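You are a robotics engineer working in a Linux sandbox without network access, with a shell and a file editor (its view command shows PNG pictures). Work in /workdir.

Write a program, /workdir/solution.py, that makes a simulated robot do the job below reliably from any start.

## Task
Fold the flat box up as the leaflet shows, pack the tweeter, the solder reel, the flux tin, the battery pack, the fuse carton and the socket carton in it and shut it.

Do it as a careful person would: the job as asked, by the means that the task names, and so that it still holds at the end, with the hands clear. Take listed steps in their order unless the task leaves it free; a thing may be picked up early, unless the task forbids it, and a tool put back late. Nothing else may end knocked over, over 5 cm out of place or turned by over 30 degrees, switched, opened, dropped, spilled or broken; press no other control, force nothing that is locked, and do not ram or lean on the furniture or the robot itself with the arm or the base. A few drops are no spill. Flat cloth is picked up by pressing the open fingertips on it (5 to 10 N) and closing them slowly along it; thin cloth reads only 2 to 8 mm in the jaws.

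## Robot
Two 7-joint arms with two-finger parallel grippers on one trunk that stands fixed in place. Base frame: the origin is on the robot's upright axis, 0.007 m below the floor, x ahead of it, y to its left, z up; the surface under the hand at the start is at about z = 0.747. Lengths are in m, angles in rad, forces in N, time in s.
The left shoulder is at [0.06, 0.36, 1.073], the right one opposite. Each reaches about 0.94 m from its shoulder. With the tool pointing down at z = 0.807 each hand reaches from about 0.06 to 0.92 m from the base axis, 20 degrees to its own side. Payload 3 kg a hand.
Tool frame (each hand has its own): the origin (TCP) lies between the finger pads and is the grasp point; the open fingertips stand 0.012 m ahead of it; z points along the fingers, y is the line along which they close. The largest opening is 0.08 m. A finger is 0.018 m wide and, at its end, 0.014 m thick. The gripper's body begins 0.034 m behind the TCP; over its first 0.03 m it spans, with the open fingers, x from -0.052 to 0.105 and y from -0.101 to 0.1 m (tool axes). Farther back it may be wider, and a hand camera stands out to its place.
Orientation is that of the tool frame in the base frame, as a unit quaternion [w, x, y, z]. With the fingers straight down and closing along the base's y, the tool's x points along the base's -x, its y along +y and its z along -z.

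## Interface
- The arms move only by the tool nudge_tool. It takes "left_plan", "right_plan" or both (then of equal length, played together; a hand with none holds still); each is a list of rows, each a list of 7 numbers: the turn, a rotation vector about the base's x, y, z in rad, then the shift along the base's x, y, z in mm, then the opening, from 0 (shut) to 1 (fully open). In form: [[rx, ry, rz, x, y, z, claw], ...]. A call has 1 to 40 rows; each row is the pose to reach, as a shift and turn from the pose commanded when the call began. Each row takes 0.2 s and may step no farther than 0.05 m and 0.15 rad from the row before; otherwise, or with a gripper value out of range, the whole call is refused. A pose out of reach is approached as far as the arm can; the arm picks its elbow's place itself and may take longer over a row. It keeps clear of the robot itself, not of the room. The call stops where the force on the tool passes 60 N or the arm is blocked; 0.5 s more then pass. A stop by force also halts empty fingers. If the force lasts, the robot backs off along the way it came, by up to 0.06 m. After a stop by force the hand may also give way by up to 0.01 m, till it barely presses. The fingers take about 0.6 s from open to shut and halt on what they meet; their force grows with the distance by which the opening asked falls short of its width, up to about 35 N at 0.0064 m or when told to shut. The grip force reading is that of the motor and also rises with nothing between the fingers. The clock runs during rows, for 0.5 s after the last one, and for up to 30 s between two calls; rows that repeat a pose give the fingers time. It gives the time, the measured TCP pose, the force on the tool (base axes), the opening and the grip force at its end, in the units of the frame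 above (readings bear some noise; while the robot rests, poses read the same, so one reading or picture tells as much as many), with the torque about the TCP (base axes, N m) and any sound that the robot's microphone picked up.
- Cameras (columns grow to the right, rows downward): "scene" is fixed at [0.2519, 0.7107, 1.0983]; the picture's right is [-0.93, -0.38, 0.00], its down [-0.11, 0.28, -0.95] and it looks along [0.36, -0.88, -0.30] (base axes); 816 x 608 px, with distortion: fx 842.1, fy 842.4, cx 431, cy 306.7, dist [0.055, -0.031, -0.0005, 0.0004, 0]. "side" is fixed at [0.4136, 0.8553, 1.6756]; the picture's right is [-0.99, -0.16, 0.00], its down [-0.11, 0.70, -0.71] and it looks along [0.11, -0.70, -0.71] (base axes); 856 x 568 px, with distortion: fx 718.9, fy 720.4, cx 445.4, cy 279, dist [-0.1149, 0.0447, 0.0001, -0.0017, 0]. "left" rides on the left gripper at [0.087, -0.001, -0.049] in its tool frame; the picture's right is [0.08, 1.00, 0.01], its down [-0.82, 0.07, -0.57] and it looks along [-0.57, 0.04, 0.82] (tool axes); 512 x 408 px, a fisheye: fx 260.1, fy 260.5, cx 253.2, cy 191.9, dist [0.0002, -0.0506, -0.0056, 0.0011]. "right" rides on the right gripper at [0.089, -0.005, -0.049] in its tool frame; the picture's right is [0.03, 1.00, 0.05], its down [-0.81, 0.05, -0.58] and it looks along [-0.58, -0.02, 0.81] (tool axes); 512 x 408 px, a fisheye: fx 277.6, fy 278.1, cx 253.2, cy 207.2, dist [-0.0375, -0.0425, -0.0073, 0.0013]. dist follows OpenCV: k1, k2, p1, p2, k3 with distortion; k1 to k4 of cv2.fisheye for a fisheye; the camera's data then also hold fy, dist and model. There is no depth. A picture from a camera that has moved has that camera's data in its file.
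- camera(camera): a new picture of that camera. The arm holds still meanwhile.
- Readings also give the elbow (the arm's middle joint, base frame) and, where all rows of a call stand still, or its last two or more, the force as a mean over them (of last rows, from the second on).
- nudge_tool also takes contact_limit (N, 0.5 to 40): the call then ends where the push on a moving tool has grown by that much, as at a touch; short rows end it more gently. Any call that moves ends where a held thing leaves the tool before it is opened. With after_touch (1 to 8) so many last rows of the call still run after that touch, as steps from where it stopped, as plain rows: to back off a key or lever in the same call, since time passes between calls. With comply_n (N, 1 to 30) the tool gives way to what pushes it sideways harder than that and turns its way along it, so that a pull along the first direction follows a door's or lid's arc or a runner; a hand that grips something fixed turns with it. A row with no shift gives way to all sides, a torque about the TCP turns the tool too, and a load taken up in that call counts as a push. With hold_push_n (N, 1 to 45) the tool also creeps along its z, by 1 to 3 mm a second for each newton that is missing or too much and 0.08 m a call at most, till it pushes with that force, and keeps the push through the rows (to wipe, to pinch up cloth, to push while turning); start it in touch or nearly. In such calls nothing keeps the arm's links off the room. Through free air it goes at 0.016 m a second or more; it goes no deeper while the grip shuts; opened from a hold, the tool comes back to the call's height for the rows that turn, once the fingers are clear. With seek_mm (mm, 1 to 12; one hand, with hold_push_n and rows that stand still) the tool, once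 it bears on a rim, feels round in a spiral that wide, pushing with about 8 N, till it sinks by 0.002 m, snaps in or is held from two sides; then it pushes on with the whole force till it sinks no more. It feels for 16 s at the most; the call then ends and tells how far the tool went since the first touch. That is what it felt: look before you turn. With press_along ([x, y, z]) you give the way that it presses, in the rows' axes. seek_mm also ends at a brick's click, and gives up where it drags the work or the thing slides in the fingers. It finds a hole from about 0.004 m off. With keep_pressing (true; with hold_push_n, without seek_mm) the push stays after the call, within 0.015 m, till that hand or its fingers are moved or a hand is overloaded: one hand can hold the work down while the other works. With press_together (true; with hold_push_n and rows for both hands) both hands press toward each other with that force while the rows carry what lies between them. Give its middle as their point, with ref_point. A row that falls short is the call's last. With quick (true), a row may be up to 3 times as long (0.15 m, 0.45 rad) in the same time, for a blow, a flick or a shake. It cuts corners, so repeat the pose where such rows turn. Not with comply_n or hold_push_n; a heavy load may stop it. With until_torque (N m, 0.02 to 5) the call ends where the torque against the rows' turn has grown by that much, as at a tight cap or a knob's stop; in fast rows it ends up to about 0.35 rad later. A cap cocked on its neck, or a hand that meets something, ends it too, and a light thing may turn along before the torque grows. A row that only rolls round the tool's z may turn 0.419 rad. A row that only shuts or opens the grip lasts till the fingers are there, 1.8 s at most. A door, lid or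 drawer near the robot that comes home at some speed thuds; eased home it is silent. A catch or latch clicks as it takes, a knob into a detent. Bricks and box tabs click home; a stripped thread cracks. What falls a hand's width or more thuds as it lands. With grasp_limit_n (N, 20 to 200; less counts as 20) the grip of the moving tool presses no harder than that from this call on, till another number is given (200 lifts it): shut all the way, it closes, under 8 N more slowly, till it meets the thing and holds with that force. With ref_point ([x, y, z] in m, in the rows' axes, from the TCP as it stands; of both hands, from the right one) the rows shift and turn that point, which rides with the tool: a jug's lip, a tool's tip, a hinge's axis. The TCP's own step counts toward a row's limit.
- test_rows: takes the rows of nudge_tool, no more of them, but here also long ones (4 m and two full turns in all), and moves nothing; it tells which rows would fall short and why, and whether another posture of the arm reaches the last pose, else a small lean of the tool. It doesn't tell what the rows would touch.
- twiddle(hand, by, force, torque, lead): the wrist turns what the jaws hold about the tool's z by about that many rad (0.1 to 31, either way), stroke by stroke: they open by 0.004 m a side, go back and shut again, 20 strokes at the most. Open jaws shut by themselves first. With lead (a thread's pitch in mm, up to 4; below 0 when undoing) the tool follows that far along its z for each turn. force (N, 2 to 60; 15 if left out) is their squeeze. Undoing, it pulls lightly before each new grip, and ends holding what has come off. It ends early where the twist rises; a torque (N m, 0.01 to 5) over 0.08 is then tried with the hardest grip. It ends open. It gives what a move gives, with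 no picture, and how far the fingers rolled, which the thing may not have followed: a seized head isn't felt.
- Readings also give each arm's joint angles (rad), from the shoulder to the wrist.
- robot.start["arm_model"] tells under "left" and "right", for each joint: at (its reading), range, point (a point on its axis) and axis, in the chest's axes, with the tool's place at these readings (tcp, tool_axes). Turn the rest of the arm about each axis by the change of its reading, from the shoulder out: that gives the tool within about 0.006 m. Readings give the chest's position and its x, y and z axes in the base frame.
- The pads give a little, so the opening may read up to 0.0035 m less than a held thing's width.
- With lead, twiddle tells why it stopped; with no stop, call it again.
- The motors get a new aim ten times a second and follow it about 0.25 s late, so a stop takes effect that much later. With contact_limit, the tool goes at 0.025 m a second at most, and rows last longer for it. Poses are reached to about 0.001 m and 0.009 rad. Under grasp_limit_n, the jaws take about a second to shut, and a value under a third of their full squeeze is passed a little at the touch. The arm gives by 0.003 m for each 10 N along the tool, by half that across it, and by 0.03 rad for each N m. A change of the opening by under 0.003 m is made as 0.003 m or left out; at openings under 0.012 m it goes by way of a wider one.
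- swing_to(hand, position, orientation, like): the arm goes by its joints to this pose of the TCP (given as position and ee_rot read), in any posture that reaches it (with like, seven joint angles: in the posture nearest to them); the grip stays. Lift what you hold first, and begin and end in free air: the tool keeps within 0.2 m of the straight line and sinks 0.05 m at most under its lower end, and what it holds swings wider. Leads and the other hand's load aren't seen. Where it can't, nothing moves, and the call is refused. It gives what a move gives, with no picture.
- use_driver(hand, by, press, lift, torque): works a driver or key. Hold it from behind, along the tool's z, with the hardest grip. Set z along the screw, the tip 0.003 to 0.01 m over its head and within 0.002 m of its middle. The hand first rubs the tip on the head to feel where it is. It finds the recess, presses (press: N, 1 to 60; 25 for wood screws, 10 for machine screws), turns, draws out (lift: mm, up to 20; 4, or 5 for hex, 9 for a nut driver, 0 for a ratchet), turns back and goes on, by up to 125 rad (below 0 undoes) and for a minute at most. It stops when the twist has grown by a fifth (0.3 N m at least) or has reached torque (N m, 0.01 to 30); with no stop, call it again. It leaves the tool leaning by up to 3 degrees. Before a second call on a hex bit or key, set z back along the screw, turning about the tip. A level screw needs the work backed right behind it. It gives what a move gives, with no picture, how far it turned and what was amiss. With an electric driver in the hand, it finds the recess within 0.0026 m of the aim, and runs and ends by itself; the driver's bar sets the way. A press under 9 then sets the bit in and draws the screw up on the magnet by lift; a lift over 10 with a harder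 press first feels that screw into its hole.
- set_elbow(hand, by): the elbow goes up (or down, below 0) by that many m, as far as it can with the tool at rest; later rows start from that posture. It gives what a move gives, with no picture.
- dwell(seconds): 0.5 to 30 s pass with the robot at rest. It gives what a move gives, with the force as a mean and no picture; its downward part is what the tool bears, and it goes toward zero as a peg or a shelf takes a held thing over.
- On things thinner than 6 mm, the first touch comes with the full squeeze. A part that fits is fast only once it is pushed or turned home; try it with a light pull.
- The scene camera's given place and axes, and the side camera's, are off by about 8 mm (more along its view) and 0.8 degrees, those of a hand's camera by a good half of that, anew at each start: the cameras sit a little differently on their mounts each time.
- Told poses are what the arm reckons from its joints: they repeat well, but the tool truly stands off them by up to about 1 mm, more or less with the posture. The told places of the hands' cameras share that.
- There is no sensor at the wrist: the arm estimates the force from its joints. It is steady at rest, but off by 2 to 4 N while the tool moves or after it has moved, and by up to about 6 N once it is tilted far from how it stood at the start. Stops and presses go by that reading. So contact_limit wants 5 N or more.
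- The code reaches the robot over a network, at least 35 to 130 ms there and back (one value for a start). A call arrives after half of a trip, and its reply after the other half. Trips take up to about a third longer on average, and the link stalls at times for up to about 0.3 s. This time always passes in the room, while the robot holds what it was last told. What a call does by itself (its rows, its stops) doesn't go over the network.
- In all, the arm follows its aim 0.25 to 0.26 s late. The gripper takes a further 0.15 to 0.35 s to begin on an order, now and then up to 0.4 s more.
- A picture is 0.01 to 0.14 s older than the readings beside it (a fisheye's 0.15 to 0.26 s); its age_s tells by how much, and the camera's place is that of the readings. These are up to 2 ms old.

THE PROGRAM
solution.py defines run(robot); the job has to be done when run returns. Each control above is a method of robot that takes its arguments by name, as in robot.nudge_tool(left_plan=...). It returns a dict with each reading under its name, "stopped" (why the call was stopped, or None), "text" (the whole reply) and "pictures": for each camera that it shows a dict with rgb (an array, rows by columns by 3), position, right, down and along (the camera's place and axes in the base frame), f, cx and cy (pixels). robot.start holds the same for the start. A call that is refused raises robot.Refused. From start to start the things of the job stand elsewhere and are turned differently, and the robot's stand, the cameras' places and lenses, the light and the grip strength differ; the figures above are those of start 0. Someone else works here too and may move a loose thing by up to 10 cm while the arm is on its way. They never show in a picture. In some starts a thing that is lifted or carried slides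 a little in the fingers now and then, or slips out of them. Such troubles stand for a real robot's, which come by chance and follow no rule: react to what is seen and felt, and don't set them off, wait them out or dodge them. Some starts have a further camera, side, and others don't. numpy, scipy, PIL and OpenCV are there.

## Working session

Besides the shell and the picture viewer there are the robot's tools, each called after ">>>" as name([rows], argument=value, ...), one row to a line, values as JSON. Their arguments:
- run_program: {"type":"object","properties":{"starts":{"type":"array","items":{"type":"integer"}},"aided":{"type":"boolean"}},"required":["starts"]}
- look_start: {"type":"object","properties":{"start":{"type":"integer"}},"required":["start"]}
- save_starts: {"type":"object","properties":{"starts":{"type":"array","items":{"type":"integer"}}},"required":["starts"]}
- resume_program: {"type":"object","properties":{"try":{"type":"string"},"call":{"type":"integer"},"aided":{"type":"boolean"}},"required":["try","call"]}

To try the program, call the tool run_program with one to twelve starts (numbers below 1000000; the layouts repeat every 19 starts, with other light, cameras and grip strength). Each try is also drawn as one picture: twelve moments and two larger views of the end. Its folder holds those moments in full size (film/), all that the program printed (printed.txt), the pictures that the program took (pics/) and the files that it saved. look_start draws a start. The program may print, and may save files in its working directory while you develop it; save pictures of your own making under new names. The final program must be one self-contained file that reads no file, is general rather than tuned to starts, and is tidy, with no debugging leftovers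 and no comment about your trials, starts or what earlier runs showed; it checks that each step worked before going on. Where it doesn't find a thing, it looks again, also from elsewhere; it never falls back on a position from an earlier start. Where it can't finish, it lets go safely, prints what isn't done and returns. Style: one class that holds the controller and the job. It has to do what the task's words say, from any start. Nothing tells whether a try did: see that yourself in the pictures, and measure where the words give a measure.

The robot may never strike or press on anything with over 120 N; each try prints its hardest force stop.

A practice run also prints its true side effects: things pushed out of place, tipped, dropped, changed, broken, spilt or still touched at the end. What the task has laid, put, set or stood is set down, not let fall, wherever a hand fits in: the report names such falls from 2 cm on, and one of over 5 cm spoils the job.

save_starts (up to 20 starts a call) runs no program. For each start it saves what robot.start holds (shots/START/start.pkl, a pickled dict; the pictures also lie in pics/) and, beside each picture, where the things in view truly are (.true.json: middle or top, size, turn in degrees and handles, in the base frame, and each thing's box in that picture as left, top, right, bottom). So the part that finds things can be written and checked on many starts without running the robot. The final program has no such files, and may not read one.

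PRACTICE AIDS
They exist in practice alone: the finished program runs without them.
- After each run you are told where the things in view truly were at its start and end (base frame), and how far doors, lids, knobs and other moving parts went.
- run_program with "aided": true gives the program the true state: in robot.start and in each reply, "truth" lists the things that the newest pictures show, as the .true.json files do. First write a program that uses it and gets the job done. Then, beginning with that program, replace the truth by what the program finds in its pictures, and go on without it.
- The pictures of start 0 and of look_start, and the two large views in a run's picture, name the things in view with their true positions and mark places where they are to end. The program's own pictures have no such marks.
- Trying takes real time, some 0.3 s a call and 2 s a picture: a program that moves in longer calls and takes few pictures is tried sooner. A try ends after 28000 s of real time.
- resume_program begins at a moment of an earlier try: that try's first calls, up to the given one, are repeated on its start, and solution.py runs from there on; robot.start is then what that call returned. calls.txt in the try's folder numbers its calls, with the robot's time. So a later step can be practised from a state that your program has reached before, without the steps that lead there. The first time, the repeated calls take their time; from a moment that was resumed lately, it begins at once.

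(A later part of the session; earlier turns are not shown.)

```bash
cd /workdir/dev; wc -l job.py geo.py; cat job.py
```

```text
  954 job.py
  430 geo.py
 1384 total
from geo import *


# ---------------------------------------------------------------- poses of a hand
# A pose is (the place between the fingertips, the tool's axes, the opening).

TIP, WRIST = 12, 220  # from the fingertips to the TCP and to the wrist
FINGER = 13.5  # from a finger's pad to its back
NARROW, WIDE = 22, 80
SHOULDERS = {'left': np.array([60, 360, 0]), 'right': np.array([60, -360, 0])}
ELBOW_Y = {'left': 480, 'right': -340}

# sway and twist of a finger whose corners take turns to bite an edge and to raise it
WALK = [(0, 10), (10, 10), (10, 0), (10, -10), (-10, -10), (-10, 0), (-10, 10), (0, 10)]


def facing(heading, lean_x=0, lean_y=0):
    """Tool axes with the fingers down: where the camera's side heads, and how the hand leans toward x and y."""
    return turn(Y, lean_x) @ turn(X, -lean_y) @ turn(Z, heading) @ np.diag([1.0, -1, -1])


def pose_to_base(frame, pose):
    tip, tool, gap = pose
    axes = axes_of(frame)
    return to_base(frame, tip), axes @ tool * [1, np.linalg.det(axes), 1], gap


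def raised(pose, by):
    return pose[0] + by * Z, *pose[1:]


def opened(pose, gap):
    return *pose[:2], gap


def turn_between(a, b):
    return Rotation.from_matrix(b[1] @ a[1].T).as_rotvec()


def blend(a, b, share):
    return a[0] + (b[0] - a[0]) * share, turn(turn_between(a, b), np.degrees(share)) @ a[1], a[2] + (b[2] - a[2]) * share


def tcp_of(pose):
    return pose[0] - TIP * pose[1][:, 2]


def elbow_drift(a, b):
    """How far the right elbow may swing out while its hand goes from one pose to another."""
    x, y, z = b[0] - a[0] - WRIST * (b[1] - a[1])[:, 2]
    return np.linalg.norm([.2 * x, .65 * min(y, 0), .4 * z]) + 35 * np.linalg.norm(turn_between(a, b))


def pusher(heading, through=(0, 0, 0), finger=1, usual_sway=0):
    """Poses that set one finger's back against the box, by its distance out from a point and its height."""
    upright = facing(heading)
    along, inward = upright[:, 0], finger * upright[:, 1]

    def pose(out, z, gap=WIDE, lean=0, sway=usual_sway, twist=0):
        tool = turn(np.cross(along, inward), twist) @ turn(np.cross(Z, inward), lean) @ turn(np.cross(along, Z), sway) @ upright
        return through - out * inward + z * Z - finger * (FINGER + gap / 2) * tool[:, 1], tool, gap

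    return pose


def on_face(crease, radius, angle):
    """Distance out and height of a point on the outer face of a panel that is folded by this angle."""
    return crease + radius * cosd(angle) + CARD / 2 * sind(angle), radius * sind(angle) + CARD / 2 * (1 - cosd(angle))


def on_lid(back, lid, along, inside):
    """y and z of a point that rides on the lid."""
    slope = back + lid
    return (81.5 + 45 * cosd(back) + along * cosd(slope) - inside * sind(slope),
            CARD / 2 + 45 * sind(back) + along * sind(slope) + inside * cosd(slope))


def on_front_wall(tilt=0):
    """A grip on the front wall that tilts the box over its front edge."""
    return -83 * Y + turn(X, tilt) @ [0, 5, 22], turn(X, tilt) @ facing(0), 0


def pushing(y, z, lean, x=0):
    """The fingertips push along y at this place, while the hand leans away."""
    tool = facing(90 * np.sign(lean), 0, lean)
    return np.array([x, y, z]) + 9 * tool[:, 0], tool, WIDE


def at_lid_end(slope, length, depth):
    """A finger bears the lid's end at this slope. It must not drag downward, which would bend the lid and not the back wall."""
    lid, slant = np.interp(slope, (0, 60, 117), (0, 24, 35)), min(18, 90 - slope)
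    y, z = on_lid(slope - lid, lid, length, -CARD / 2)
    return pushing(y - 3 - depth * sind(slant), max(z - depth * cosd(slant), 10), 18, -100)


def at_near_wing(out, back, lid):
    """A finger's back holds the near wing in."""
    tool = turn(Z, -20) @ facing(-90, np.interp(back + lid, (100, 150), (25, 16)))
    return np.array([out, *on_lid(back, lid, 122, 20)]) - tool @ [9, FINGER + WIDE / 2, 0], tool, WIDE


def astride_far_wing(out, back, lid, along=122, slant=15):
    """One pad holds the far wing in, while the other fingertip bears on the lid."""
    rise = min(90, 180 - back - lid)
    across = np.array([cosd(slant), sind(slant) * sind(rise), sind(slant) * cosd(rise)])
    down = unit(across * across[2] - Z)
    tool = np.column_stack([np.cross(across, down), across, down])
    bearing = np.array([WIDE * cosd(slant) - out, *on_lid(back, lid, along, -CARD / 2)])
    return bearing + tool @ [9, -WIDE / 2, 0], tool, WIDE


def on_top(lid, along=55):
    """A fingertip holds the lid down at this bend."""
    return astride_far_wing(105, 90, lid, along, 0)


def room(obstacles, pose):
    """How far the hand stays from the obstacles, which are given by points on their tops."""
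    tip, tool, gap = pose
    near = obstacles[(np.linalg.norm((obstacles - tip)[:, :2], axis=1) < 180) & (obstacles[:, 2] > tip[2] - .5)]
    points = (np.concatenate([np.minimum(near, [np.inf, np.inf, tip[2] + up]) for up in (15, 55, 130)]) - tip) @ tool
    points[:, 1] = abs(points[:, 1])
    blocks = [((-9, gap / 2, -46), (9, gap / 2 + FINGER, 0)), ((-10, gap / 2, -46), (10, gap / 2 + 28, -28)),
              ((-32, 0, -300), (32, 101, -46)), ((-55, 0, -300), (114, 35, -46))]
    beyond = np.array([np.maximum(low - points, points - high) for low, high in blocks])
    return np.min(np.linalg.norm(beyond.clip(0), axis=2) + beyond.max(2).clip(None, 0), initial=99)


def arm_points(model, joints):
    """Three points that ride on the tool, and the elbow, for these joint angles."""
    points = np.array(model['tcp']) + np.eye(3) / 5
    for k in range(6, -1, -1):
        pivot = np.array(model['point'][k])
        points = (np.array([*points, *[pivot] * (k == 3)]) - pivot) @ turn(model['axis'][k], np.degrees(joints[k] - model['at'][k])).T + pivot
    return 1000 * points


def from_shoulder(hand, points):
    """How far these points lie from a shoulder, seen from above, and the heading back to it."""
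    x, y, _ = np.moveaxis(SHOULDERS[hand] - points[..., :3], -1, 0)
    return np.hypot(x, y), np.degrees(np.arctan2(y, x))


def rim_of(frame, size):
    """Points round the top of a part, which is a disc where its length and width agree."""
    ring = np.array([[cosd(a), sind(a), 2] for a in range(0, 360, 15)])
    if size[0] != size[1]:
        ring[:, :2] /= abs(ring[:, :2]).max(1, keepdims=True)
    return to_base(frame, ring * size / 2)


# half width, least y and greatest y of the room that box and fingers need on the bench, and the hands above it
MOVING_ZONES = [(145, -180, 322), (15, -234, 376)]
FOLDING_ZONES = MOVING_ZONES + [(200, -50, 50), (190, 170, 270), (47, 300, 380)], [(272, -70, 70), (260, 150, 290), (60, -330, 470)]
SHUTTING_ZONES = [(150, -90, 330)], [(200, -150, 420)]


def within(zones, frame, points, margin):
    x, y, _ = np.moveaxis(to_frame(frame, points), -1, 0)
    return np.any([np.hypot(np.maximum(abs(x) - half, 0), y - np.clip(y, low, high)) < margin
                   for half, low, high in zones], axis=0)


# the angles between which creases come to rest
UPRIGHT = dict.fromkeys(('side+', 'side-'), (68, 100))
LATCHED = dict.fromkeys(('front', 'top', 'inner', 'side+', 'side-', 'front ear+', 'front ear-'), (80, 100))
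SHUT = dict.fromkeys(('back', 'lid', 'flap', 'wing+', 'wing-'), (80, 100))

ATTEMPTS = 7
IN_REACH = np.array([600, 0, 740, 180.0])  # the middle of the region that is searched for the blank
TIGHT_BENCH = np.array([300, -500, 740, 180.0])  # till the bench is seen, the wall at its end is taken to be close
ROUGH_SIZE = np.array([56, 56, 23])  # holds any part, however it is turned
# where each part is to lie in the box, and the heading that keeps the fingers clear of the ears there
SLOTS = {'tweeter': (0, 42, 0), 'solder reel': (-50, 40, -35), 'flux tin': (50, 40, 35),
         'battery pack': (0, -22, 0), 'fuse carton': (59, -22, 0), 'socket carton': (-59, -22, 0)}


class Job:
    """Folds the box, packs it and shuts it. Lengths are in mm and angles in degrees.

    In the box's frame, y points to the lid and x to the robot. The fore hand is the one at the front wall,
    the aft hand the one at the lid. A step that goes wrong raises RuntimeError.
    """

    def __init__(self, robot):
        self.robot, self.reply, self.arms = robot, robot.start, robot.start['arm_model']
        self.aim = {hand: self.measured(hand) for hand in HANDS}
        self.clicks, self.lid_height, self.loose = 0, np.inf, tuple(PARTS)
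        self.made = self.hindered = False
        self.seats = {hand: np.zeros(6) for hand in HANDS}
        self.whites = {hand: np.ones(3) for hand in HANDS}
        self.fore, self.aft = HANDS
        self.box, self.bench = IN_REACH.copy(), TIGHT_BENCH
        self.station = self.wood = self.heights = None
        self.angles = dict.fromkeys(PANELS, 0.0)
        self.views, self.balked, self.parts, self.at_hand = [], [], {}, {}

    # ------------------------------------------------------------ controller

    def measured(self, hand):
        w, *xyz = self.reply[hand + '_ee_rot']
        tool = Rotation.from_quat([*xyz, w]).as_matrix()
        return 1000 * np.array(self.reply[hand + '_position']) + TIP * tool[:, 2], tool, 1000 * self.reply[hand + '_finger_gap']

    def move(self, ways, step=40, **options):
        """Takes the hands, in time with each other, through their poses in the base frame; step is a row's length."""
        rows, last, self.views = [], self.aim, []
        for k in range(max(map(len, ways.values()))):
            goal = {hand: way[min(k, len(way) - 1)] for hand, way in ways.items()}
            count = max(max(np.linalg.norm(goal[hand][0] - last[hand][0]) / step,
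                            np.linalg.norm(turn_between(last[hand], goal[hand])) / .145) for hand in ways)
            rows += [{hand: blend(last[hand], goal[hand], share) for hand in ways}
                     for share in np.linspace(0, 1, int(count - 1e-6) + 2)[1:]]
            last = goal
        while rows:
            count = self.safe_count(rows[:40])
            part, rows = rows[:count], rows[count:]
            plans = {hand + '_plan': [np.r_[turn_between(self.aim[hand], row[hand]), tcp_of(row[hand]) - tcp_of(self.aim[hand]),
                                            np.clip(row[hand][2] / WIDE, 0, 1)].tolist() for row in part] for hand in ways}
            self.reply = self.robot.nudge_tool(**plans, **options)
            self.aim.update(part[-1])
            self.clicks += sum(line.count('click') for line in self.reply['text'].splitlines() if line.startswith('heard'))
            if self.reply['stopped'] or 'out of reach' in self.reply['text']:
                self.aim = {hand: opened(self.measured(hand), self.aim[hand][2]) for hand in HANDS}
                raise RuntimeError(self.reply['stopped'] or 'out of reach')

    def work(self, ways, step=40, **options):
        """As move, with the poses in the box's frame."""
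        self.move({hand: [pose_to_base(self.box, pose) for pose in way] for hand, way in ways.items()}, step, **options)

    def off_wall(self, elbow):
        return -to_frame(self.bench, elbow)[1]

    def elbow_room(self):
        return self.off_wall(1000 * np.array(self.reply['right_elbow']))

    def safe_count(self, rows):
        """How many of these rows can be played before the right elbow, which drifts as its hand moves, may near the wall."""
        drifts = np.maximum.accumulate([elbow_drift(self.aim['right'], row.get('right', self.aim['right'])) for row in rows])
        if drifts[-1] > max(self.elbow_room() - 140, 5) and self.elbow_room() < 175:
            self.tuck_elbow('right', .05)
        return max(1, np.sum(drifts <= max(self.elbow_room() - 140, 5)))

    def lower(self, poses):
        """Lowers the hands to their poses, feeling for anything in the way."""
        self.move({hand: [raised(pose, 28)] for hand, pose in poses.items()}, 11)
        self.move({hand: [pose] for hand, pose in poses.items()}, 5, contact_limit=12)

    def hover(self, poses):
        """Brings the hands over their poses, clear of the work."""
        self.move({hand: [raised(pose, self.box[2] + 95 - pose[0][2])] for hand, pose in poses.items()})
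        for hand in poses:
            self.tuck_elbow(hand)

    def come_down(self, poses):
        """Brings the hands from above to these poses in the box's frame."""
        poses = {hand: pose_to_base(self.box, pose) for hand, pose in poses.items()}
        self.hover(poses)
        self.hindered = True
        self.lower(poses)
        self.hindered = False

    def rise(self):
        """Lets go and lifts both hands straight up, clear of the work."""
        self.move({hand: [raised(opened(pose, min(self.measured(hand)[2] + 10, WIDE)), by)
                          for by in (0, 0, 0, max(self.box[2] + 110 - pose[0][2], 0))]
                   for hand, pose in self.aim.items()}, 12, grasp_limit_n=200)

    def spread(self, hand):
        self.move({hand: [opened(self.aim[hand], WIDE)] * 6})

    def tuck_elbow(self, hand, tolerance=.3):
        """In free air, brings an elbow back to where it keeps off the other arm and the wall; in stages, lest the hand stray."""
        def misfit(angles):
            *points, elbow = arm_points(self.arms[hand], angles)
            return np.r_[(points - held).ravel(), (angles - plain)[:5:2],
                         (elbow[1] - ELBOW_Y[hand]) / 100, min(self.off_wall(elbow) - 200, 0) / 30]

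        joints = np.array(self.reply[hand + '_joint angles'])
        held, plain = arm_points(self.arms[hand], joints)[:3], np.array([.2, .4, .1, 2.2, 0, .6, joints[6]])
        goal = least_squares(misfit, plain, ftol=1e-3).x
        *xyz, w = Rotation.from_matrix(self.aim[hand][1]).as_quat().tolist()
        for like in np.linspace(joints, goal, int((abs(goal - joints).max() - tolerance) / .45 + 2))[1:]:
            self.reply = self.robot.swing_to(hand=hand, position=(tcp_of(self.aim[hand]) / 1000).tolist(),
                                             orientation=[w, *xyz], like=like.tolist())

    def wait(self, seconds):
        self.reply = self.robot.dwell(seconds=seconds)

    def achieve(self, task, step, *arguments):
        """Repeats a step, which looks before it acts, till it finds that nothing is left for it to do."""
        for _ in range(ATTEMPTS):
            try:
                if step(*arguments):
                    return
            except (RuntimeError, ValueError, self.robot.Refused) as setback:
                print(f'Setback in {task}: {setback}')
                self.back_off()
        raise TimeoutError(task)

    def back_off(self):
        with suppress(RuntimeError, self.robot.Refused):
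            self.rise()
        for hand in HANDS:
            with suppress(self.robot.Refused):
                self.tuck_elbow(hand)

    def look_from(self, poses):
        self.move({hand: [pose] * 3 for hand, pose in poses.items()})
        views = []
        for hand in poses:
            pose = self.measured(hand)
< truncated lines 317-671 >
...  self.raise_edge(hand, push, crease, length, tilt=-3)
        self.spread(hand)
        self.work({hand: [push(crease + 33, length - 14, NARROW)] * 3}, 8)
        self.work({hand: [push(crease + 35, 55, NARROW)] + ready[hand], other: [raised(hold, 55)] + ready[other]}, 20)

    def set_sides(self):
        """Bends both side walls far over, so that they spring back upright."""
        push = {hand: self.side_pusher(hand, 0) for hand in HANDS}
        self.come_down({hand: pose(139, 25, NARROW) for hand, pose in push.items()})
        self.work({hand: [pose(120, 26, NARROW), pose(88, 26)] for hand, pose in push.items()}, 5)
        self.work({hand: [pose(*on_face(96.5, 36, angle), lean=-6) for angle in (135, 144, 153)] for hand, pose in push.items()}, 5)
        self.wait(4)
        self.work({hand: [pose(76, 52, lean=-6), pose(90, 95)] for hand, pose in push.items()}, 10)

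    def pin_floor(self, force=20):
        self.pin(self.aft, (np.array([0, 60, CARD + 2]), facing(90, 0, 14), WIDE), force)

    def pin_front_wall(self, x):
        self.pin(self.fore, (np.array([x, -78, 50]), facing(-90, 0, -14), WIDE))

    def grip_front_wall(self):
        self.come_down({self.fore: opened(on_front_wall(), 30)})
        self.work({self.fore: [on_front_wall()] * 4}, grasp_limit_n=25)
        if not 5 < self.measured(self.fore)[2] < 14:
            raise RuntimeError('the front wall was missed')

    def fold_ear(self, name, top):
        """Swings an ear in with the shut fingers, far enough that it springs back square."""
        s, end, _ = np.sign(CREASES[name][0])
        hand = self.fore if end < 0 else self.aft
        hinge = np.array([s * (98.5 - 1.5 * end), end * 78.4, 24])

        def pose(angle, off=0):
            along, behind = np.array([-s * sind(angle), end * cosd(angle), 0]), np.array([s * cosd(angle), end * sind(angle), 0])
            off += 4.5 + 11 * abs(cosd(angle)) + 6 * abs(sind(angle))
            return hinge + 42 * along + off * behind, facing(90 * end, 0, 10 * end), 0

        self.keep_station()
        if end < 0:
            self.pin_floor()
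        else:
            self.pin_front_wall(-20 * s)
        self.come_down({hand: pose(0, 8)})
        self.work({hand: [pose(angle) for angle in np.linspace(0, top, 11)]}, 12)
        self.wait(4)
        self.work({hand: [pose(angle) for angle in np.linspace(top, 70, 5)] + [raised(pose(70), 60)]}, 20)
        self.rise()
        view, = self.look_from({hand: pose_to_base(self.box, ((60 * s, 100 * end, 135), facing(90 * end, 0, 10 * end), WIDE))})
        self.angles[name] = ear_angle(view, self.box, self.angles, name)
        return self.angles[name] > top / 2

    def lock_front(self):
        """The front wall is locked once both of its tabs have clicked, and it is felt to stand after it was let go."""
        if self.clicks > 1:
            self.angles, self.at_hand = {**self.angles, **dict.fromkeys(LATCHED, 89.0)}, {}
            self.inspect()
            self.grip_front_wall()
            self.rise()
            return True
        self.inspect()
        if self.at_hand and not self.clicks:
            self.unfold_front()
        self.keep_station()
        self.fold_front()

    def unfold_front(self):
        """Lays a front wall that has sprung back flat again, for a fresh start."""
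        self.pin_floor()
        way = [(np.array([0, y, z]), facing(0), WIDE) for y, z in ((-88, 42), (-155, 38), (-180, 25), (-195, 12), (-200, 1))]
        self.come_down({self.fore: way[0]})
        self.work({self.fore: way}, 5)
        self.wait(4)
        self.rise()
        self.angles.update(front=0.0, top=0.0, inner=0.0)
        self.clicks, self.at_hand = 0, {}

    def fold_front(self):
        """Raises the front wall and rolls the inner wall over the ears."""
        push = pusher(0, finger=-1)
        self.pin_floor(25)
        self.at_hand = LATCHED
        self.raise_edge(self.fore, push, 81.5, 95.5, 68)
        for out, z, lean in ((79, 86, 0), (63, 84, 0), (53, 75, 0), (52, 66, -4), (48, 57, -8), (46, 49, -10), (47, 40, -8)):
            self.work({self.fore: [push(out, z, lean=lean)] * 3}, 6)
        self.work({self.aft: [((0, 60, 20), facing(90, 0, 14), WIDE), ((0, 200, 100), facing(90), WIDE)]}, 15)
        for out, z, lean in ((52, 34, -5), (50, 20, 0), (54, 9, 0), (58, 5, 0)):
            self.squeeze([push(out - FINGER, z, 84.5 - out, lean)])
        for _ in range(ATTEMPTS):
            self.press_tabs()
            if self.clicks > 1:
                break
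        free = np.array([0, -78, 13]), facing(0, -15), WIDE
        self.squeeze([free] * 3 + [raised(free, 25)])
        self.rise()

    def press_tabs(self):
        """Squeezes the double wall shut, in several bites if its tabs drag, and presses them home with the palm.

        Firm jaws hold the tabs over their slots; jaws that only just touch let them slide all the way in.
        """
        def palm(z, gap):
            return (0, -78, z), facing(0, -15), gap

        low = (0, -78, 6.5), facing(0), 0
        for _ in range(12):
            self.squeeze([low] * 6)
            thickness = self.measured(self.fore)[2]
            self.squeeze([opened(low, thickness + 4)] * 3)
            if thickness < 10:
                break
        for gap in (0, thickness):
            self.squeeze([palm(10, thickness + 4)] * 3)
            self.squeeze([palm(9, gap)] * 6, 20)
            for z in (3, -2, -5, -7, -9):
                if self.reply[self.fore + '_contact_force'][2] < 39:
                    self.squeeze([palm(z, gap)], 20)
        self.squeeze([palm(11, 13), opened(low, 13)])

    def squeeze(self, way, force=200):
        """Moves the fore hand slowly about the double wall, whose giving way reads as a lost grip."""
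        for _ in range(3):
            try:
                return self.work({self.fore: way}, 4, grasp_limit_n=force)
            except RuntimeError as stop:
                if 'left the tool' not in str(stop):
                    raise

    def fold_back(self):
        """Raises the back wall. The box is tilted for a moment, for a finger to get under the flat lid's end."""
        arc = [at_lid_end(slope, 192.5, 31 - slope / 8) for slope in range(27, 118, 9)]
        self.grip_front_wall()
        self.come_down({self.aft: pushing(330, 57, 18, -100)})
        self.work({self.fore: [on_front_wall(tilt) for tilt in range(0, 15, 2)]})
        self.work({self.aft: [pushing(295, 57, 18, -100)]}, 10)
        self.work({self.fore: [on_front_wall(tilt) for tilt in range(14, -1, -2)] + [raised(on_front_wall(), -4)]})
        self.work({self.aft: arc}, 12)
        self.work({self.aft: arc[:1:-1] + [raised(arc[2], 100)]}, 20)
        self.rise()

    def lay_out_lid(self):
        """Lays the lid on the bench again, for its wings and flap."""
        push = pusher(0, -45 * X)
        arc = [push(radius * cosd(angle) - 25.5, CARD + radius * sind(angle)) for angle, radius in (
            (80, 212), (65, 208), (50, 200), (35, 192), (20, 190), (8, 190), (2, 190))]
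        self.work({self.aft: [push(10, 255)]})
        self.pin_front_wall(0)
        self.work({self.aft: arc}, 20)
        self.work({self.aft: [push(164.5, 1)]}, 4)
        self.wait(4)
        self.work({self.aft: arc[-2:2:-1]}, 20)
        self.rise()

    def fold_flap(self):
        """Bends the lid's flap far over, so that it springs back square."""
        push, hold = pusher(0, -35 * X), (np.array([-10, 150, CARD + 2]), facing(-90, 0, -12), WIDE)
        self.work({self.aft: [push(327, 120, NARROW)]})
        self.tuck_elbow(self.aft)
        self.pin(self.fore, hold)
        self.raise_edge(self.aft, push, 279.6, 39.4)
        self.spread(self.aft)
        arc = [push(*on_face(279.6, 31, angle)) for angle in (70, 90, 110, 125, 140, 150)]
        self.work({self.aft: [push(292, 22), *arc]}, 4)
        self.work({self.fore: [raised(hold, 20), ((-10, 120, 90), *hold[1:]), ((0, -40, 90), *hold[1:])]}, 15)
        self.work({self.aft: [push(*on_face(279.6, 31, 164))]}, 3)
        self.wait(4)
        self.work({self.aft: arc[::-1] + [push(305, 80)]}, 8)

    # ------------------------------------------------------------ packing and shutting

    def stowed(self, name):
        """Whether a part was last seen on the box's floor, clear of the other parts and of the slots yet to be filled."""
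        places = {part: to_frame(self.box, place[:3])[:2] for part, (place, _) in self.parts.items()}
        inside = {part: place for part, place in places.items() if (abs(place) < [85, 66]).all()}
        return name in inside and all(np.linalg.norm(inside[name] - inside.get(other, SLOTS[other][:2])) > (33 if other in inside else 43)
                                      for other in PARTS if other != name)

    def stow(self, name):
        hand = self.sight(name)
        if self.stowed(name):
            return True
        self.made = True
        if self.take(hand, name):
            x, y, heading = SLOTS[name]
            z = self.aim[hand][0][2] - self.box[2] + CARD
            self.carry(hand, name, pose_to_base(self.box, ((x, y, z), facing(heading), 0)))
        else:
            self.set_aside(hand, name)

    def pack(self):
        """Packs the parts that are not seen in the box."""
        view, self.made = self.close_up(self.fore, to_base(self.box, 20 * X)), False
        missing = [name for name in PARTS if not (self.stowed(name) and self.refit(view, name, 55) and self.stowed(name))]
        for name in missing:
            self.inspect()
            self.achieve(f'packing the {name}', self.stow, name)
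        self.loose = ()
        return not self.made

    def shut(self):
        """Lowers the lid, with its wings and then its flap tucked in, till it lies level and hides the parts' colours."""
        self.inspect()
        view, = self.look_from({self.fore: pose_to_base(self.box, ((0, -20, 245), facing(-60), WIDE))})
        floor = to_base(self.box, lattice(np.arange(-80, 81, 4), np.arange(0, 61, 4), [18])[:, :, 0])
        if np.mean(np.ptp(np.nan_to_num(colours(view, floor)), axis=2) > .15) > .02:
            self.keep_station()
            self.tuck_wings()
        elif self.angles['back'] + self.angles['lid'] > 172 and self.lid_height < 52:
            return True
        else:
            self.work({self.fore: [pushing(-160, 160, -20)]})
            self.work({self.aft: [raised(on_top(64), 80)]})
        self.tuck_flap()

    def tuck_wings(self):
        """Stands the lid up and swings it forward with both wings held in, till they lie between the side walls."""
        def both(*bends):
            return {self.fore: [at_near_wing(85, *bend) for bend in bends], self.aft: [astride_far_wing(85, *bend) for bend in bends]}

        arc = [at_lid_end(slope, 154.6, 17 - slope / 24) for slope in range(0, 118, 9)]
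        self.grip_front_wall()
        self.come_down({self.aft: pushing(300, 10, 18, -100)})
        self.work({self.fore: [raised(on_front_wall(), -4)]})
        self.work({self.aft: arc}, 12)
        self.angles, self.at_hand = {**self.angles, 'back': 50, 'lid': 25}, SHUT
        self.wait(4)
        self.work({self.aft: arc[:4:-1]}, 20)
        self.work({self.aft: [at_lid_end(slope, 154.6, 30) for slope in range(45, 82, 9)] + [astride_far_wing(122, 62, 27)]}, 12)
        free = opened(on_front_wall(), 30)
        self.work({self.fore: [free] * 4 + [raised(free, 50), ((0, -150, 110), facing(-90), WIDE)]}, 20, grasp_limit_n=200)
        self.tuck_elbow(self.fore)
        self.work({self.fore: [((150, -100, 120), facing(-100, 15), WIDE), at_near_wing(128, 66, 29)],
                   self.aft: [astride_far_wing(122, 62, 27), astride_far_wing(122, 66, 29)]})
        try:
            self.work(both((66, 29)), 4)
            self.work(both((76, 34), (92, 38), (92, 54), (90, 64)), 8)
        finally:
            apart = {self.fore: axes_of(self.box) @ [45, 0, 0], self.aft: axes_of(self.box) @ [-17, 0, 0]}
            self.move({hand: [(tip + apart[hand], tool, gap)] for hand, (tip, tool, gap) in self.aim.items()}, 8)
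        self.work({self.aft: [on_top(66, 122), on_top(79, 122)]}, 5)
        self.wait(4)
        self.work({self.aft: [on_top(62, 122), on_top(57)]}, 8)
        self.work({self.fore: [((140, -130, 90), facing(-90), WIDE)]}, 20)

    def tuck_flap(self):
        """Guides the flap in behind the front wall, and presses the lid home."""
        self.work({self.aft: [on_top(64)]}, 10)
        self.work({self.fore: [pushing(-140, 135, -20)]})
        self.tuck_elbow(self.fore)
        self.work({self.fore: [pushing(-105, 82, -35), pushing(-64, 80, -35)]}, 8)
        self.work({self.fore: [pushing(-64, 61, -35)], self.aft: [on_top(75), on_top(81)]}, 4)
        self.work({self.fore: [pushing(-100, 65, -35), pushing(-215, 110, -1)]}, 20)
        self.work({self.aft: [on_top(90), on_top(76), on_top(80, 122), on_top(91, 122)]}, 5)
        self.wait(4)
        self.lid_height = self.measured(self.aft)[0][2] - self.box[2]
        self.rise()

    # ------------------------------------------------------------ the job

    def steps(self):
        return [('finding the box', self.survey),
                ('moving the box within reach', self.slide_box),
                ('folding the near side', self.crease, {'side+': (33, 70)}, self.fold_side, 1, 0, 96.5, 45.5),
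                ('folding the far side', self.crease, {'side-': (33, 70)}, self.fold_side, -1, 0, 96.5, 45.5),
                ('setting the sides upright', self.crease, UPRIGHT, self.set_sides),
                ('folding the near front ear', self.fold_ear, 'front ear+', 138),
                ('folding the far front ear', self.fold_ear, 'front ear-', 138),
                ('locking the front wall', self.lock_front),
                ('folding the near back ear', self.fold_ear, 'back ear+', 157),
                ('folding the far back ear', self.fold_ear, 'back ear-', 157),
                ('raising the back wall', self.crease, {'back': (25, 70), 'lid': (-10, 45)}, self.fold_back),
                ('laying out the lid', self.crease, {'back': (-10, 16), 'lid': (-6, 22)}, self.lay_out_lid),
                ('folding the near wing', self.crease, {'wing+': (40, 72)}, self.fold_side, 1, 220, 92, 38),
                ('folding the far wing', self.crease, {'wing-': (40, 72)}, self.fold_side, -1, 220, 92, 38),
                ('folding the flap', self.crease, {'flap': (62, 125)}, self.fold_flap),
                ('packing the parts', self.pack),
                ('moving the box back', self.move_back),
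                ('shutting the lid', self.shut)]

    def run(self):
        steps = self.steps()
        for k, step in enumerate(steps):
            try:
                self.achieve(*step)
            except TimeoutError as failure:
                self.back_off()
                return print(f'Gave up {failure}. Not done:', ', '.join(task for task, *_ in steps[k:]))
        print('The box is folded, packed and shut.')
```

```bash
cd /workdir/dev; sed -n 314,674p job.py
```

```text
            views.append({**make_view(picture, tcp_of(pose), *pose[1:], self.seats[hand]), 'white': self.whites[hand]})
        for hand in poses:
            self.tuck_elbow(hand)
        return views

    # ------------------------------------------------------------ finding things

    def look_around(self):
        views = []
        for x, ys, z, heading, tilt in ((450, (400, -300), 1070, 0, 15), (600, (270, -270), 1050, 25, 20), (520, (170, -170), 1020, -65, 5)):
            views += self.look_from({hand: (np.array([x, y, z]), turn(Z, np.sign(y) * heading) @ facing(180, tilt), WIDE)
                                     for hand, y in zip(HANDS, ys)})
        return views

    def gauge_height(self):
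        """Feels for the blank's top with both hands."""
        heights = []
        poses = {self.fore: (np.array([0, -115, 14]), facing(0), 0), self.aft: (np.array([-60, 200, 14]), facing(0), 0)}
        self.come_down(poses)
        for depth in range(3, 34, 3):
            self.work({hand: [raised(pose, -depth)] for hand, pose in poses.items()})
            for hand in list(poses):
                if self.measured(hand)[0][2] > self.aim[hand][0][2] + 2.5:
                    heights.append(self.measured(hand)[0][2] - CARD)
                    del poses[hand]
            if not poses:
                self.box[2] = np.mean(heights)
                return self.rise()
        raise RuntimeError('the blank was not felt')

    def survey(self):
        """Finds the blank, which also serves to calibrate the cameras, and charts the bench."""
        views = self.look_around()
        self.box = find_box(views[2:], IN_REACH, self.angles, (220, 300), np.arange(-90, 270, 6))
        self.box = fit_box(views, self.box, self.angles, calibrate=True)[0]
        if agreement(views, self.box, self.angles) < .75:
            raise RuntimeError('the flat box was not found')
        self.fore, self.aft = HANDS if cosd(self.box[3]) < 0 else HANDS[::-1]
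        self.gauge_height()
        self.box = fit_box(views, self.box, self.angles, calibrate=True, level=False, reaches=(6, 4, 3))[0]
        card = to_base(self.box, lattice(np.linspace(-80, 80, 9), np.linspace(-160, 260, 20), [CARD])[:, :, 0])
        for k, hand in enumerate(HANDS):
            self.whites[hand][:] = np.nanmedian([sample(view['rgb'], project(view, card)) for view in views[k::2]], axis=(0, 1, 2))
        self.wood, self.bench, self.heights = chart_bench(views, self.box)
        self.spot_parts(views)
        for place, _ in self.parts.values():
            self.heights[(np.linalg.norm((CELLS - place[:3])[..., :2], axis=2) < 48) & (self.heights < TALL)] = 0
        self.views, self.station = views, self.work_place()
        return True

    def spot_parts(self, views, ruled_out=()):
        """Notes the rough places of the parts that were unknown or have been moved."""
        free = (morph(self.heights >= TALL, cv2.MORPH_DILATE, 9) == 0) & (to_frame(self.bench, CELLS)[..., 0] < -10)
        free &= (CELLS[..., 0] < 960) & (abs(CELLS[..., 1]) < 620)
        for place in ruled_out:
            free &= np.linalg.norm((CELLS - place[:3])[..., :2], axis=2) > 30
        for name, place in find_parts(views, self.wood, free, self.box[2]).items():
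            if name not in self.parts or np.linalg.norm(self.parts[name][0][:3] - place) > 25:
                self.parts[name] = np.r_[place, 180], ROUGH_SIZE

    def inspect(self):
        """Looks at the box from both ends, for its place and for how far the fold at hand has got."""
        self.views = views = self.views or self.look_from(
            {self.fore: pose_to_base(self.box, ((min(20, self.box[0] - 495), -140, 220), facing(-60), WIDE)),
             self.aft: pose_to_base(self.box, ((-45, 240, 240), facing(95), WIDE))})
        shapes = [{**self.angles, **{name: (1 - share) * self.angles[name] + share * np.mean(span) for name, span in self.at_hand.items()}}
                  for share in ((0, .5, .8, 1) if self.at_hand else (0,))]
        loose = list({*self.at_hand, *['lid'] * bool(self.angles['lid'])})
        for search in (False, True):
            frames = [find_box(views, self.box, shape, (128, 128), np.arange(-48, 49, 6)) if search else self.box for shape in shapes]
            for _ in range(2):
                frame, angles = max((fit_box(views, *guess, loose) for guess in zip(frames, shapes)), key=lambda fit: support(views, *fit).sum())
                frames = [frame] * len(shapes)
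            if agreement(views, frame, angles) > (.5 if search else .75):
                self.box, self.angles = frame, angles
                return
        raise RuntimeError('the box was not found')

    def close_up(self, hand, place):
        """Looks down on this place from close by, with the other hand out of the way."""
        reach, home = from_shoulder(hand, place)
        tip = to_frame(self.bench, SHOULDERS[hand] - turn(Z, home)[:, 0] * np.clip(reach + 20, 300, 760))
        tip = to_base(self.bench, [tip[0], min(tip[1], -135), 130])
        other = HANDS[hand == 'left']
        self.move({other: [(SHOULDERS[other] * .95 + [380, 0, self.box[2] + 250], facing(180), WIDE)],
                   hand: [(np.r_[self.aim[hand][0][:2], tip[2]], facing(180), WIDE)]})
        return self.look_from({hand: (tip, facing(home), WIDE)})[0]

    def refit(self, view, name, span):
        """Updates a part's frame and size, if it shows in this picture within the span of where it was."""
        others = [place for other, (place, _) in self.parts.items() if other != name]
        found = fit_part(view, name, self.parts[name][0], self.wood, others, span)
        if found:
            self.parts[name] = found
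        return bool(found)

    def sight(self, name):
        """Finds a part exactly, and its neighbours: where it was, else in the box, else anywhere. Returns the hand that is over it."""
        ruled_out = []
        for _ in range(7):
            if name not in self.parts and len(ruled_out) == 1:
                self.parts[name] = self.box, ROUGH_SIZE
            if name not in self.parts:
                self.spot_parts(self.look_around(), ruled_out)
            if name in self.parts:
                place = self.parts[name][0]
                hand = HANDS[int(place[1] < 0)]
                view = self.close_up(hand, place)
                if not self.refit(view, name, 135):
                    ruled_out.append(self.parts.pop(name)[0])
                elif np.linalg.norm(self.parts[name][0][:2] - place[:2]) < 25:
                    for other, (at, _) in self.parts.items():
                        if other != name and np.linalg.norm(at[:2] - place[:2]) < 110:
                            self.refit(view, other, 55)
                    return hand
        raise RuntimeError(f'the {name} was not found')

    def take(self, hand, name):
        """Grips a part where there is most room. Returns whether that grip is fit for packing."""
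        place, size = self.parts[name]
        breadth = np.median(size)  # a part on its side is hard to tell from one that lies flat
        reach, home = from_shoulder(hand, place)
        stretch = np.interp(reach, (255, 300, 790, 865), (-14, 0, 0, 16))
        tip, obstacles, grips = place[:3] + 6 * Z, self.obstacles(name), []
        for by, slack in product(range(0, 360, 10 if size[0] == size[1] else 90), (22, 12)):
            swivel, width = abs((place[3] + by - home + 180) % 360 - 180), size[0] if by % 180 else breadth
            for lean in [min(stretch / cosd(swivel), 18)] * bool(swivel < 50) if stretch else (0, -15, 15) * bool(swivel < 110):
                grip, fit = (tip, turn(Z, place[3] + by) @ facing(0, lean), width + slack), not lean and width <= breadth
                balked = sum(np.linalg.norm(tip - other[0]) < 15 and np.linalg.norm(turn_between(grip, other) * [3, 3, 1]) < .6
                             for other in self.balked)
                merit = min(room(obstacles, grip), 12) + slack / 5 - swivel / 50 - abs(lean) / 9 + 7 * fit - 15 * balked
                grips.append((merit, width, grip, fit))
        _, width, grip, fit = max(grips, key=lambda entry: entry[0])
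        self.balked.append(grip)
        self.hover({hand: grip})
        self.lower({hand: grip})
        self.balked.pop()
        if 'carton' in name:
            self.close_gently(hand, width)
        else:
            self.move({hand: [opened(grip, 0)] * 3}, grasp_limit_n=20)
        if not min(size) - 8 < self.measured(hand)[2] < width + 6:
            raise RuntimeError(f'the {name} was missed')
        return fit

    def close_gently(self, hand, width):
        """Closes the jaws to less than a millimetre under a carton's true width; beyond that they would crush it.

        They only move by whole millimetres, so each try starts from an opening whose fraction quick orders have changed.
        """
        pose, widest = self.aim[hand], width + 3.5
        for _ in range(150):
            with suppress(RuntimeError):
                self.move({hand: [opened(raised(pose, 1.5), widest + 11), opened(pose, widest + 4)] * 10}, grasp_limit_n=200)
            self.wait(.7)
            gap = self.measured(hand)[2]
            gap -= np.floor(gap - widest + .75)
            self.move({hand: [opened(pose, gap)] * 3 + [opened(raised(pose, 3), gap)] * 2})
            force = self.reply[hand + '_gripper_force']
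            if force > .75:
                return
            widest = min(widest, gap + force / 2)
            if widest < 15:
                break
        raise RuntimeError('the carton was missed')

    def carry(self, hand, name, goal):
        """Takes the held part just over what lies between and sets it down, or back where it was if the goal is taken."""
        obstacles = self.obstacles(name)
        obstacles[obstacles[:, 2] >= self.box[2] + TALL, 2] = self.box[2] + 70
        for end in (opened(goal, self.aim[hand][2]), self.aim[hand]):
            way = [blend(self.aim[hand], end, share) for share in np.linspace(0, 1, int(np.linalg.norm(end[0] - self.aim[hand][0]) / 25) + 2)]
            apart = np.linalg.norm(obstacles[:, :2] - [[tip[:2]] for tip, _, _ in way], axis=2)
            levels = np.max(obstacles[:, 2] - .5 * np.maximum(apart - 55, 0), axis=1, initial=self.box[2] + 12) + 23
            way = [raised(pose, level - pose[0][2]) for pose, level in zip(way, levels)]
            try:
                self.move({hand: way[:1]}, 15)
                self.move({hand: way[1:]})
                self.lower({hand: end})
                break
            except RuntimeError as stop:
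                print(f'Carrying the {name}: {stop}')
                if 'left the tool' in str(stop) or np.linalg.norm(self.aim[hand][0] - end[0]) < 10:
                    break
                self.balked.append(end)
        self.parts[name] = np.r_[self.aim[hand][0][:2], self.box[2], 180], ROUGH_SIZE
        free = opened(self.aim[hand], self.measured(hand)[2] + 12)
        self.move({hand: [free] * 3 + [raised(free, 25)]}, 7, grasp_limit_n=200)
        self.move({hand: [raised(free, 90)]}, 20)

    def clear_away(self, name):
        def harmless():
            return name in self.parts and not self.in_the_way(self.parts[name][0][:3], 34)

        if not harmless():
            hand = self.sight(name)
            if not harmless():
                self.take(hand, name)
                self.set_aside(hand, name)
                self.sight(name)
        return harmless()

    def obstacles(self, but):
        """Points on top of all that stands on the bench, but for one part."""
        return np.concatenate([(CELLS + np.multiply.outer(self.box[2] + self.heights, Z))[self.heights > 0],
                               to_base(self.box, folded(self.angles)[0] + CARD / 2 * Z),
                               *[rim_of(*part) for name, part in self.parts.items() if name != but]])

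    # ------------------------------------------------------------ making room

    def clutter(self, frame, low, high):
        return within(low, frame, CELLS[self.heights > 0], 10).sum() + 5 * within(high, frame, CELLS[self.heights >= TALL], 1).sum()

    def work_place(self):
        """The frame in which both arms reach all round the blank: square to the bench, near its front edge.

        The depths on offer keep the near panels' edges well off the bench's edge, on which a fingertip would catch.
        """
        def frame(depth, y):
            edge = self.bench[0] - (y - self.bench[1]) * sind(self.bench[3]) / cosd(self.bench[3])
            return np.array([edge + depth, y, self.box[2], self.box[3] + (self.bench[3] - self.box[3] + 90) % 180 - 90])

        def cost(place):
            reach = from_shoulder('right', to_base(place, [[-175, 0, 0], [-165, 214, 0]]))[0].max()
            return (abs(place[0] - 520) + abs(place[1] - (30 if self.fore == 'left' else -80)) + 4 * max(reach - 772, 0)
                    + self.clutter(place, *FOLDING_ZONES))

        return min((frame(depth, y) for depth in (190, 175, 160, 112, 100, 88) for y in range(-150, 111, 10)), key=cost)

    def in_the_way(self, points, margin):
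        zones = MOVING_ZONES if self.off_station() else FOLDING_ZONES[0]
        swept = [within(zones, frame, points, margin) for frame in np.linspace(self.box, self.station, 12)]
        return within(FOLDING_ZONES[0], self.station, points, margin) | np.any(swept, axis=0)

    def off_station(self):
        return (abs(self.box - self.station) > [25, 40, 9, 9]).any()

    def make_room(self):
        """Moves the loose parts out of the way. If a hand has met something, it first looks whether they have been moved."""
        self.inspect()
        if self.hindered and self.loose:
            self.spot_parts(self.look_around())
            self.hindered = False
        for name in self.loose:
            self.achieve(f'moving the {name} aside', self.clear_away, name)

    def set_aside(self, hand, name):
        """Sets the held part down on the nearest bare wood that is out of the way and leaves room to grip it."""
        taken = np.zeros(self.heights.shape, bool)
        cells = np.int32(np.round((self.obstacles(name) - CELLS[0, 0])[:, :2] / CELL))
        taken[tuple(np.clip(cells, 0, np.array(taken.shape) - 1).T)] = True
        reach, home = from_shoulder(hand, CELLS)
        spare = np.min([CELL * ndimage.distance_transform_edt(~taken) - 62,
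                        CELL * ndimage.distance_transform_edt(self.heights < TALL) - 130,
                        -to_frame(self.bench, CELLS)[..., 0] - 55, 760 - reach, reach - 330], axis=0)
        tip, tool, _ = self.aim[hand]
        cost = np.linalg.norm((CELLS - tip)[..., :2], axis=2) - 30 * np.minimum(spare, 0) + 1e4 * self.in_the_way(CELLS, 44)
        cost += sum(500 * (np.linalg.norm((CELLS - other[0])[..., :2], axis=2) < 60) for other in self.balked)
        best = np.unravel_index(cost.argmin(), cost.shape)
        pitch = np.degrees(np.arcsin(tool[2, 0]))
        self.carry(hand, name, (CELLS[best] + tip[2] * Z, turn(Z, home[best]) @ facing(0, -pitch), 0))

    def slide_box(self):
        """Slides the box to its station: by the front wall once that stands, before that between a finger at each end."""
        def beside(off, z):
            return {hand: pusher(0, finger=np.sign(y))(abs(y) + off, z, NARROW, 4, sways[hand]) for hand, y in ends.items()}

        self.make_room()
        self.inspect()
        if (abs(self.box - self.station) < [8, 15, 9, 3]).all():
            return True
        if self.clicks:
            hold = {self.fore: on_front_wall()}
            self.grip_front_wall()
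        else:
            ends = {self.fore: -177, self.aft: 319}
            sways = {hand: np.interp(from_shoulder(hand, to_base(self.box, y * Y))[0], (280, 400, 700), (16, 0, -10)) for hand, y in ends.items()}
            hold = beside(-2.5, 1)
            self.come_down(beside(8, 5))
            self.work({hand: [beside(8, 1)[hand], hold[hand]] for hand in HANDS}, 4)
        frames = np.linspace(self.box, self.station, 21)
        self.move({hand: [pose_to_base(frame, pose) for frame in frames] for hand, pose in hold.items()}, 10)
        self.box = frames[-1]
        if self.aft in hold:
            self.work({hand: [beside(13, 2)[hand]] for hand in HANDS})
        self.rise()

    def move_back(self):
        """Moves the packed box to where a hand has room to lean toward the robot."""
        self.station = min((self.station + [by, 0, 0, 0] for by in (0, *range(20, 130, 10))),
                           key=lambda place: abs(place[0] - 560) + self.clutter(place, *SHUTTING_ZONES))
        return self.slide_box()

    # ------------------------------------------------------------ folding

    def pin(self, hand, pose, force=20):
        """Holds the box down, with fingertips that touch it in this pose."""
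        self.come_down({hand: raised(pose, 5)})
        unloaded = self.reply[hand + '_contact_force'][2]
        self.work({hand: [raised(pose, -9)]}, 4)
        missing = force + unloaded - self.reply[hand + '_contact_force'][2]
        if missing > 3:
            self.work({hand: [raised(pose, -9 - min(missing / 1.7, 8))]}, 4)

    def crease(self, spans, fold, *arguments):
        """Makes a fold, till its creases are seen to rest within these spans."""
        self.inspect()
        made, self.made = self.made, False
        if made and all(low < self.angles[name] < high for name, (low, high) in spans.items()):
            self.at_hand = {}
            return True
        self.keep_station()
        self.at_hand = spans
        fold(*arguments)
        self.made = True

    def keep_station(self):
        self.make_room()
        self.inspect()
        if self.off_station():
            self.achieve('moving the box within reach', self.slide_box)

    def raise_edge(self, hand, pose, crease, length, top=48, tilt=3):
        """Walks a flat panel's edge up the back of a finger, and swings the panel up by it.

        Short panels need a firm push, which is gauged by how far the arm flexes.
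        """
        edge, flex = crease + length, np.clip(280 / length, 3, 5.5)
        bite = 2 * flex
        self.come_down({hand: pose(edge + 8, 4, NARROW)})
        self.work({hand: [pose(edge + 8, -1, NARROW, 4, 0), pose(edge - 6, -1, NARROW, 4, 0), pose(edge - 6, 2, NARROW, 0, 0)]}, 4)
        for _ in range(3 if length < 50 else 2):
            self.work({hand: [pose(edge - bite + abs(twist) / 10, 2, NARROW, sway=sway + tilt, twist=twist) for sway, twist in WALK]})
            bite += np.clip(2 * (flex - np.linalg.norm((self.measured(hand)[0] - self.aim[hand][0])[:2])), 0, flex / 2)
        arc = [pose(crease + length * cosd(angle) - np.interp(angle, (20, 48), (bite, 7.5)),
                    max(2, length * sind(angle) - 6 - length / 45), NARROW, sway=0)
               for angle in (0, 14, *range(20, top, 10), top)]
        self.work({hand: arc}, max(3, length / 14))

    def side_pusher(self, hand, y, stagger=0, swivel=0):
        """The left hand takes the near side and the right hand the far one; they lean apart, for their wrists to pass."""
        mirror, s = (1 if each == 'left' else -1 for each in (self.fore, hand))
        return pusher(mirror * (swivel - 90 * s), (y - mirror * s * stagger) * Y, mirror, -13)

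    def fold_side(self, s, y, crease, length):
        """Folds up a side wall or a wing with one hand, while the other holds the blank down across from it."""
        hand, other = HANDS[::s]
        push, hold = self.side_pusher(hand, y, 28), self.side_pusher(other, y, 48, 20)(52, CARD + 1, lean=2.5)
        ready = {each: [self.side_pusher(each, y, 70)(135 - gap / 2, 90, gap)] for each, gap in ((hand, NARROW), (other, WIDE))}
        self.work(ready)
        for each in HANDS:
            self.tuck_elbow(each)
        self.pin(other, hold, 28)
        self.raise_edge(hand, push, crease, length, tilt=-3)
        self.spread(hand)
        self.work({hand: [push(crease + 33, length - 14, NARROW)] * 3}, 8)
        self.work({hand: [push(crease + 35, 55, NARROW)] + ready[hand], other: [raised(hold, 55)] + ready[other]}, 20)

    def set_sides(self):
        """Bends both side walls far over, so that they spring back upright."""
        push = {hand: self.side_pusher(hand, 0) for hand in HANDS}
```

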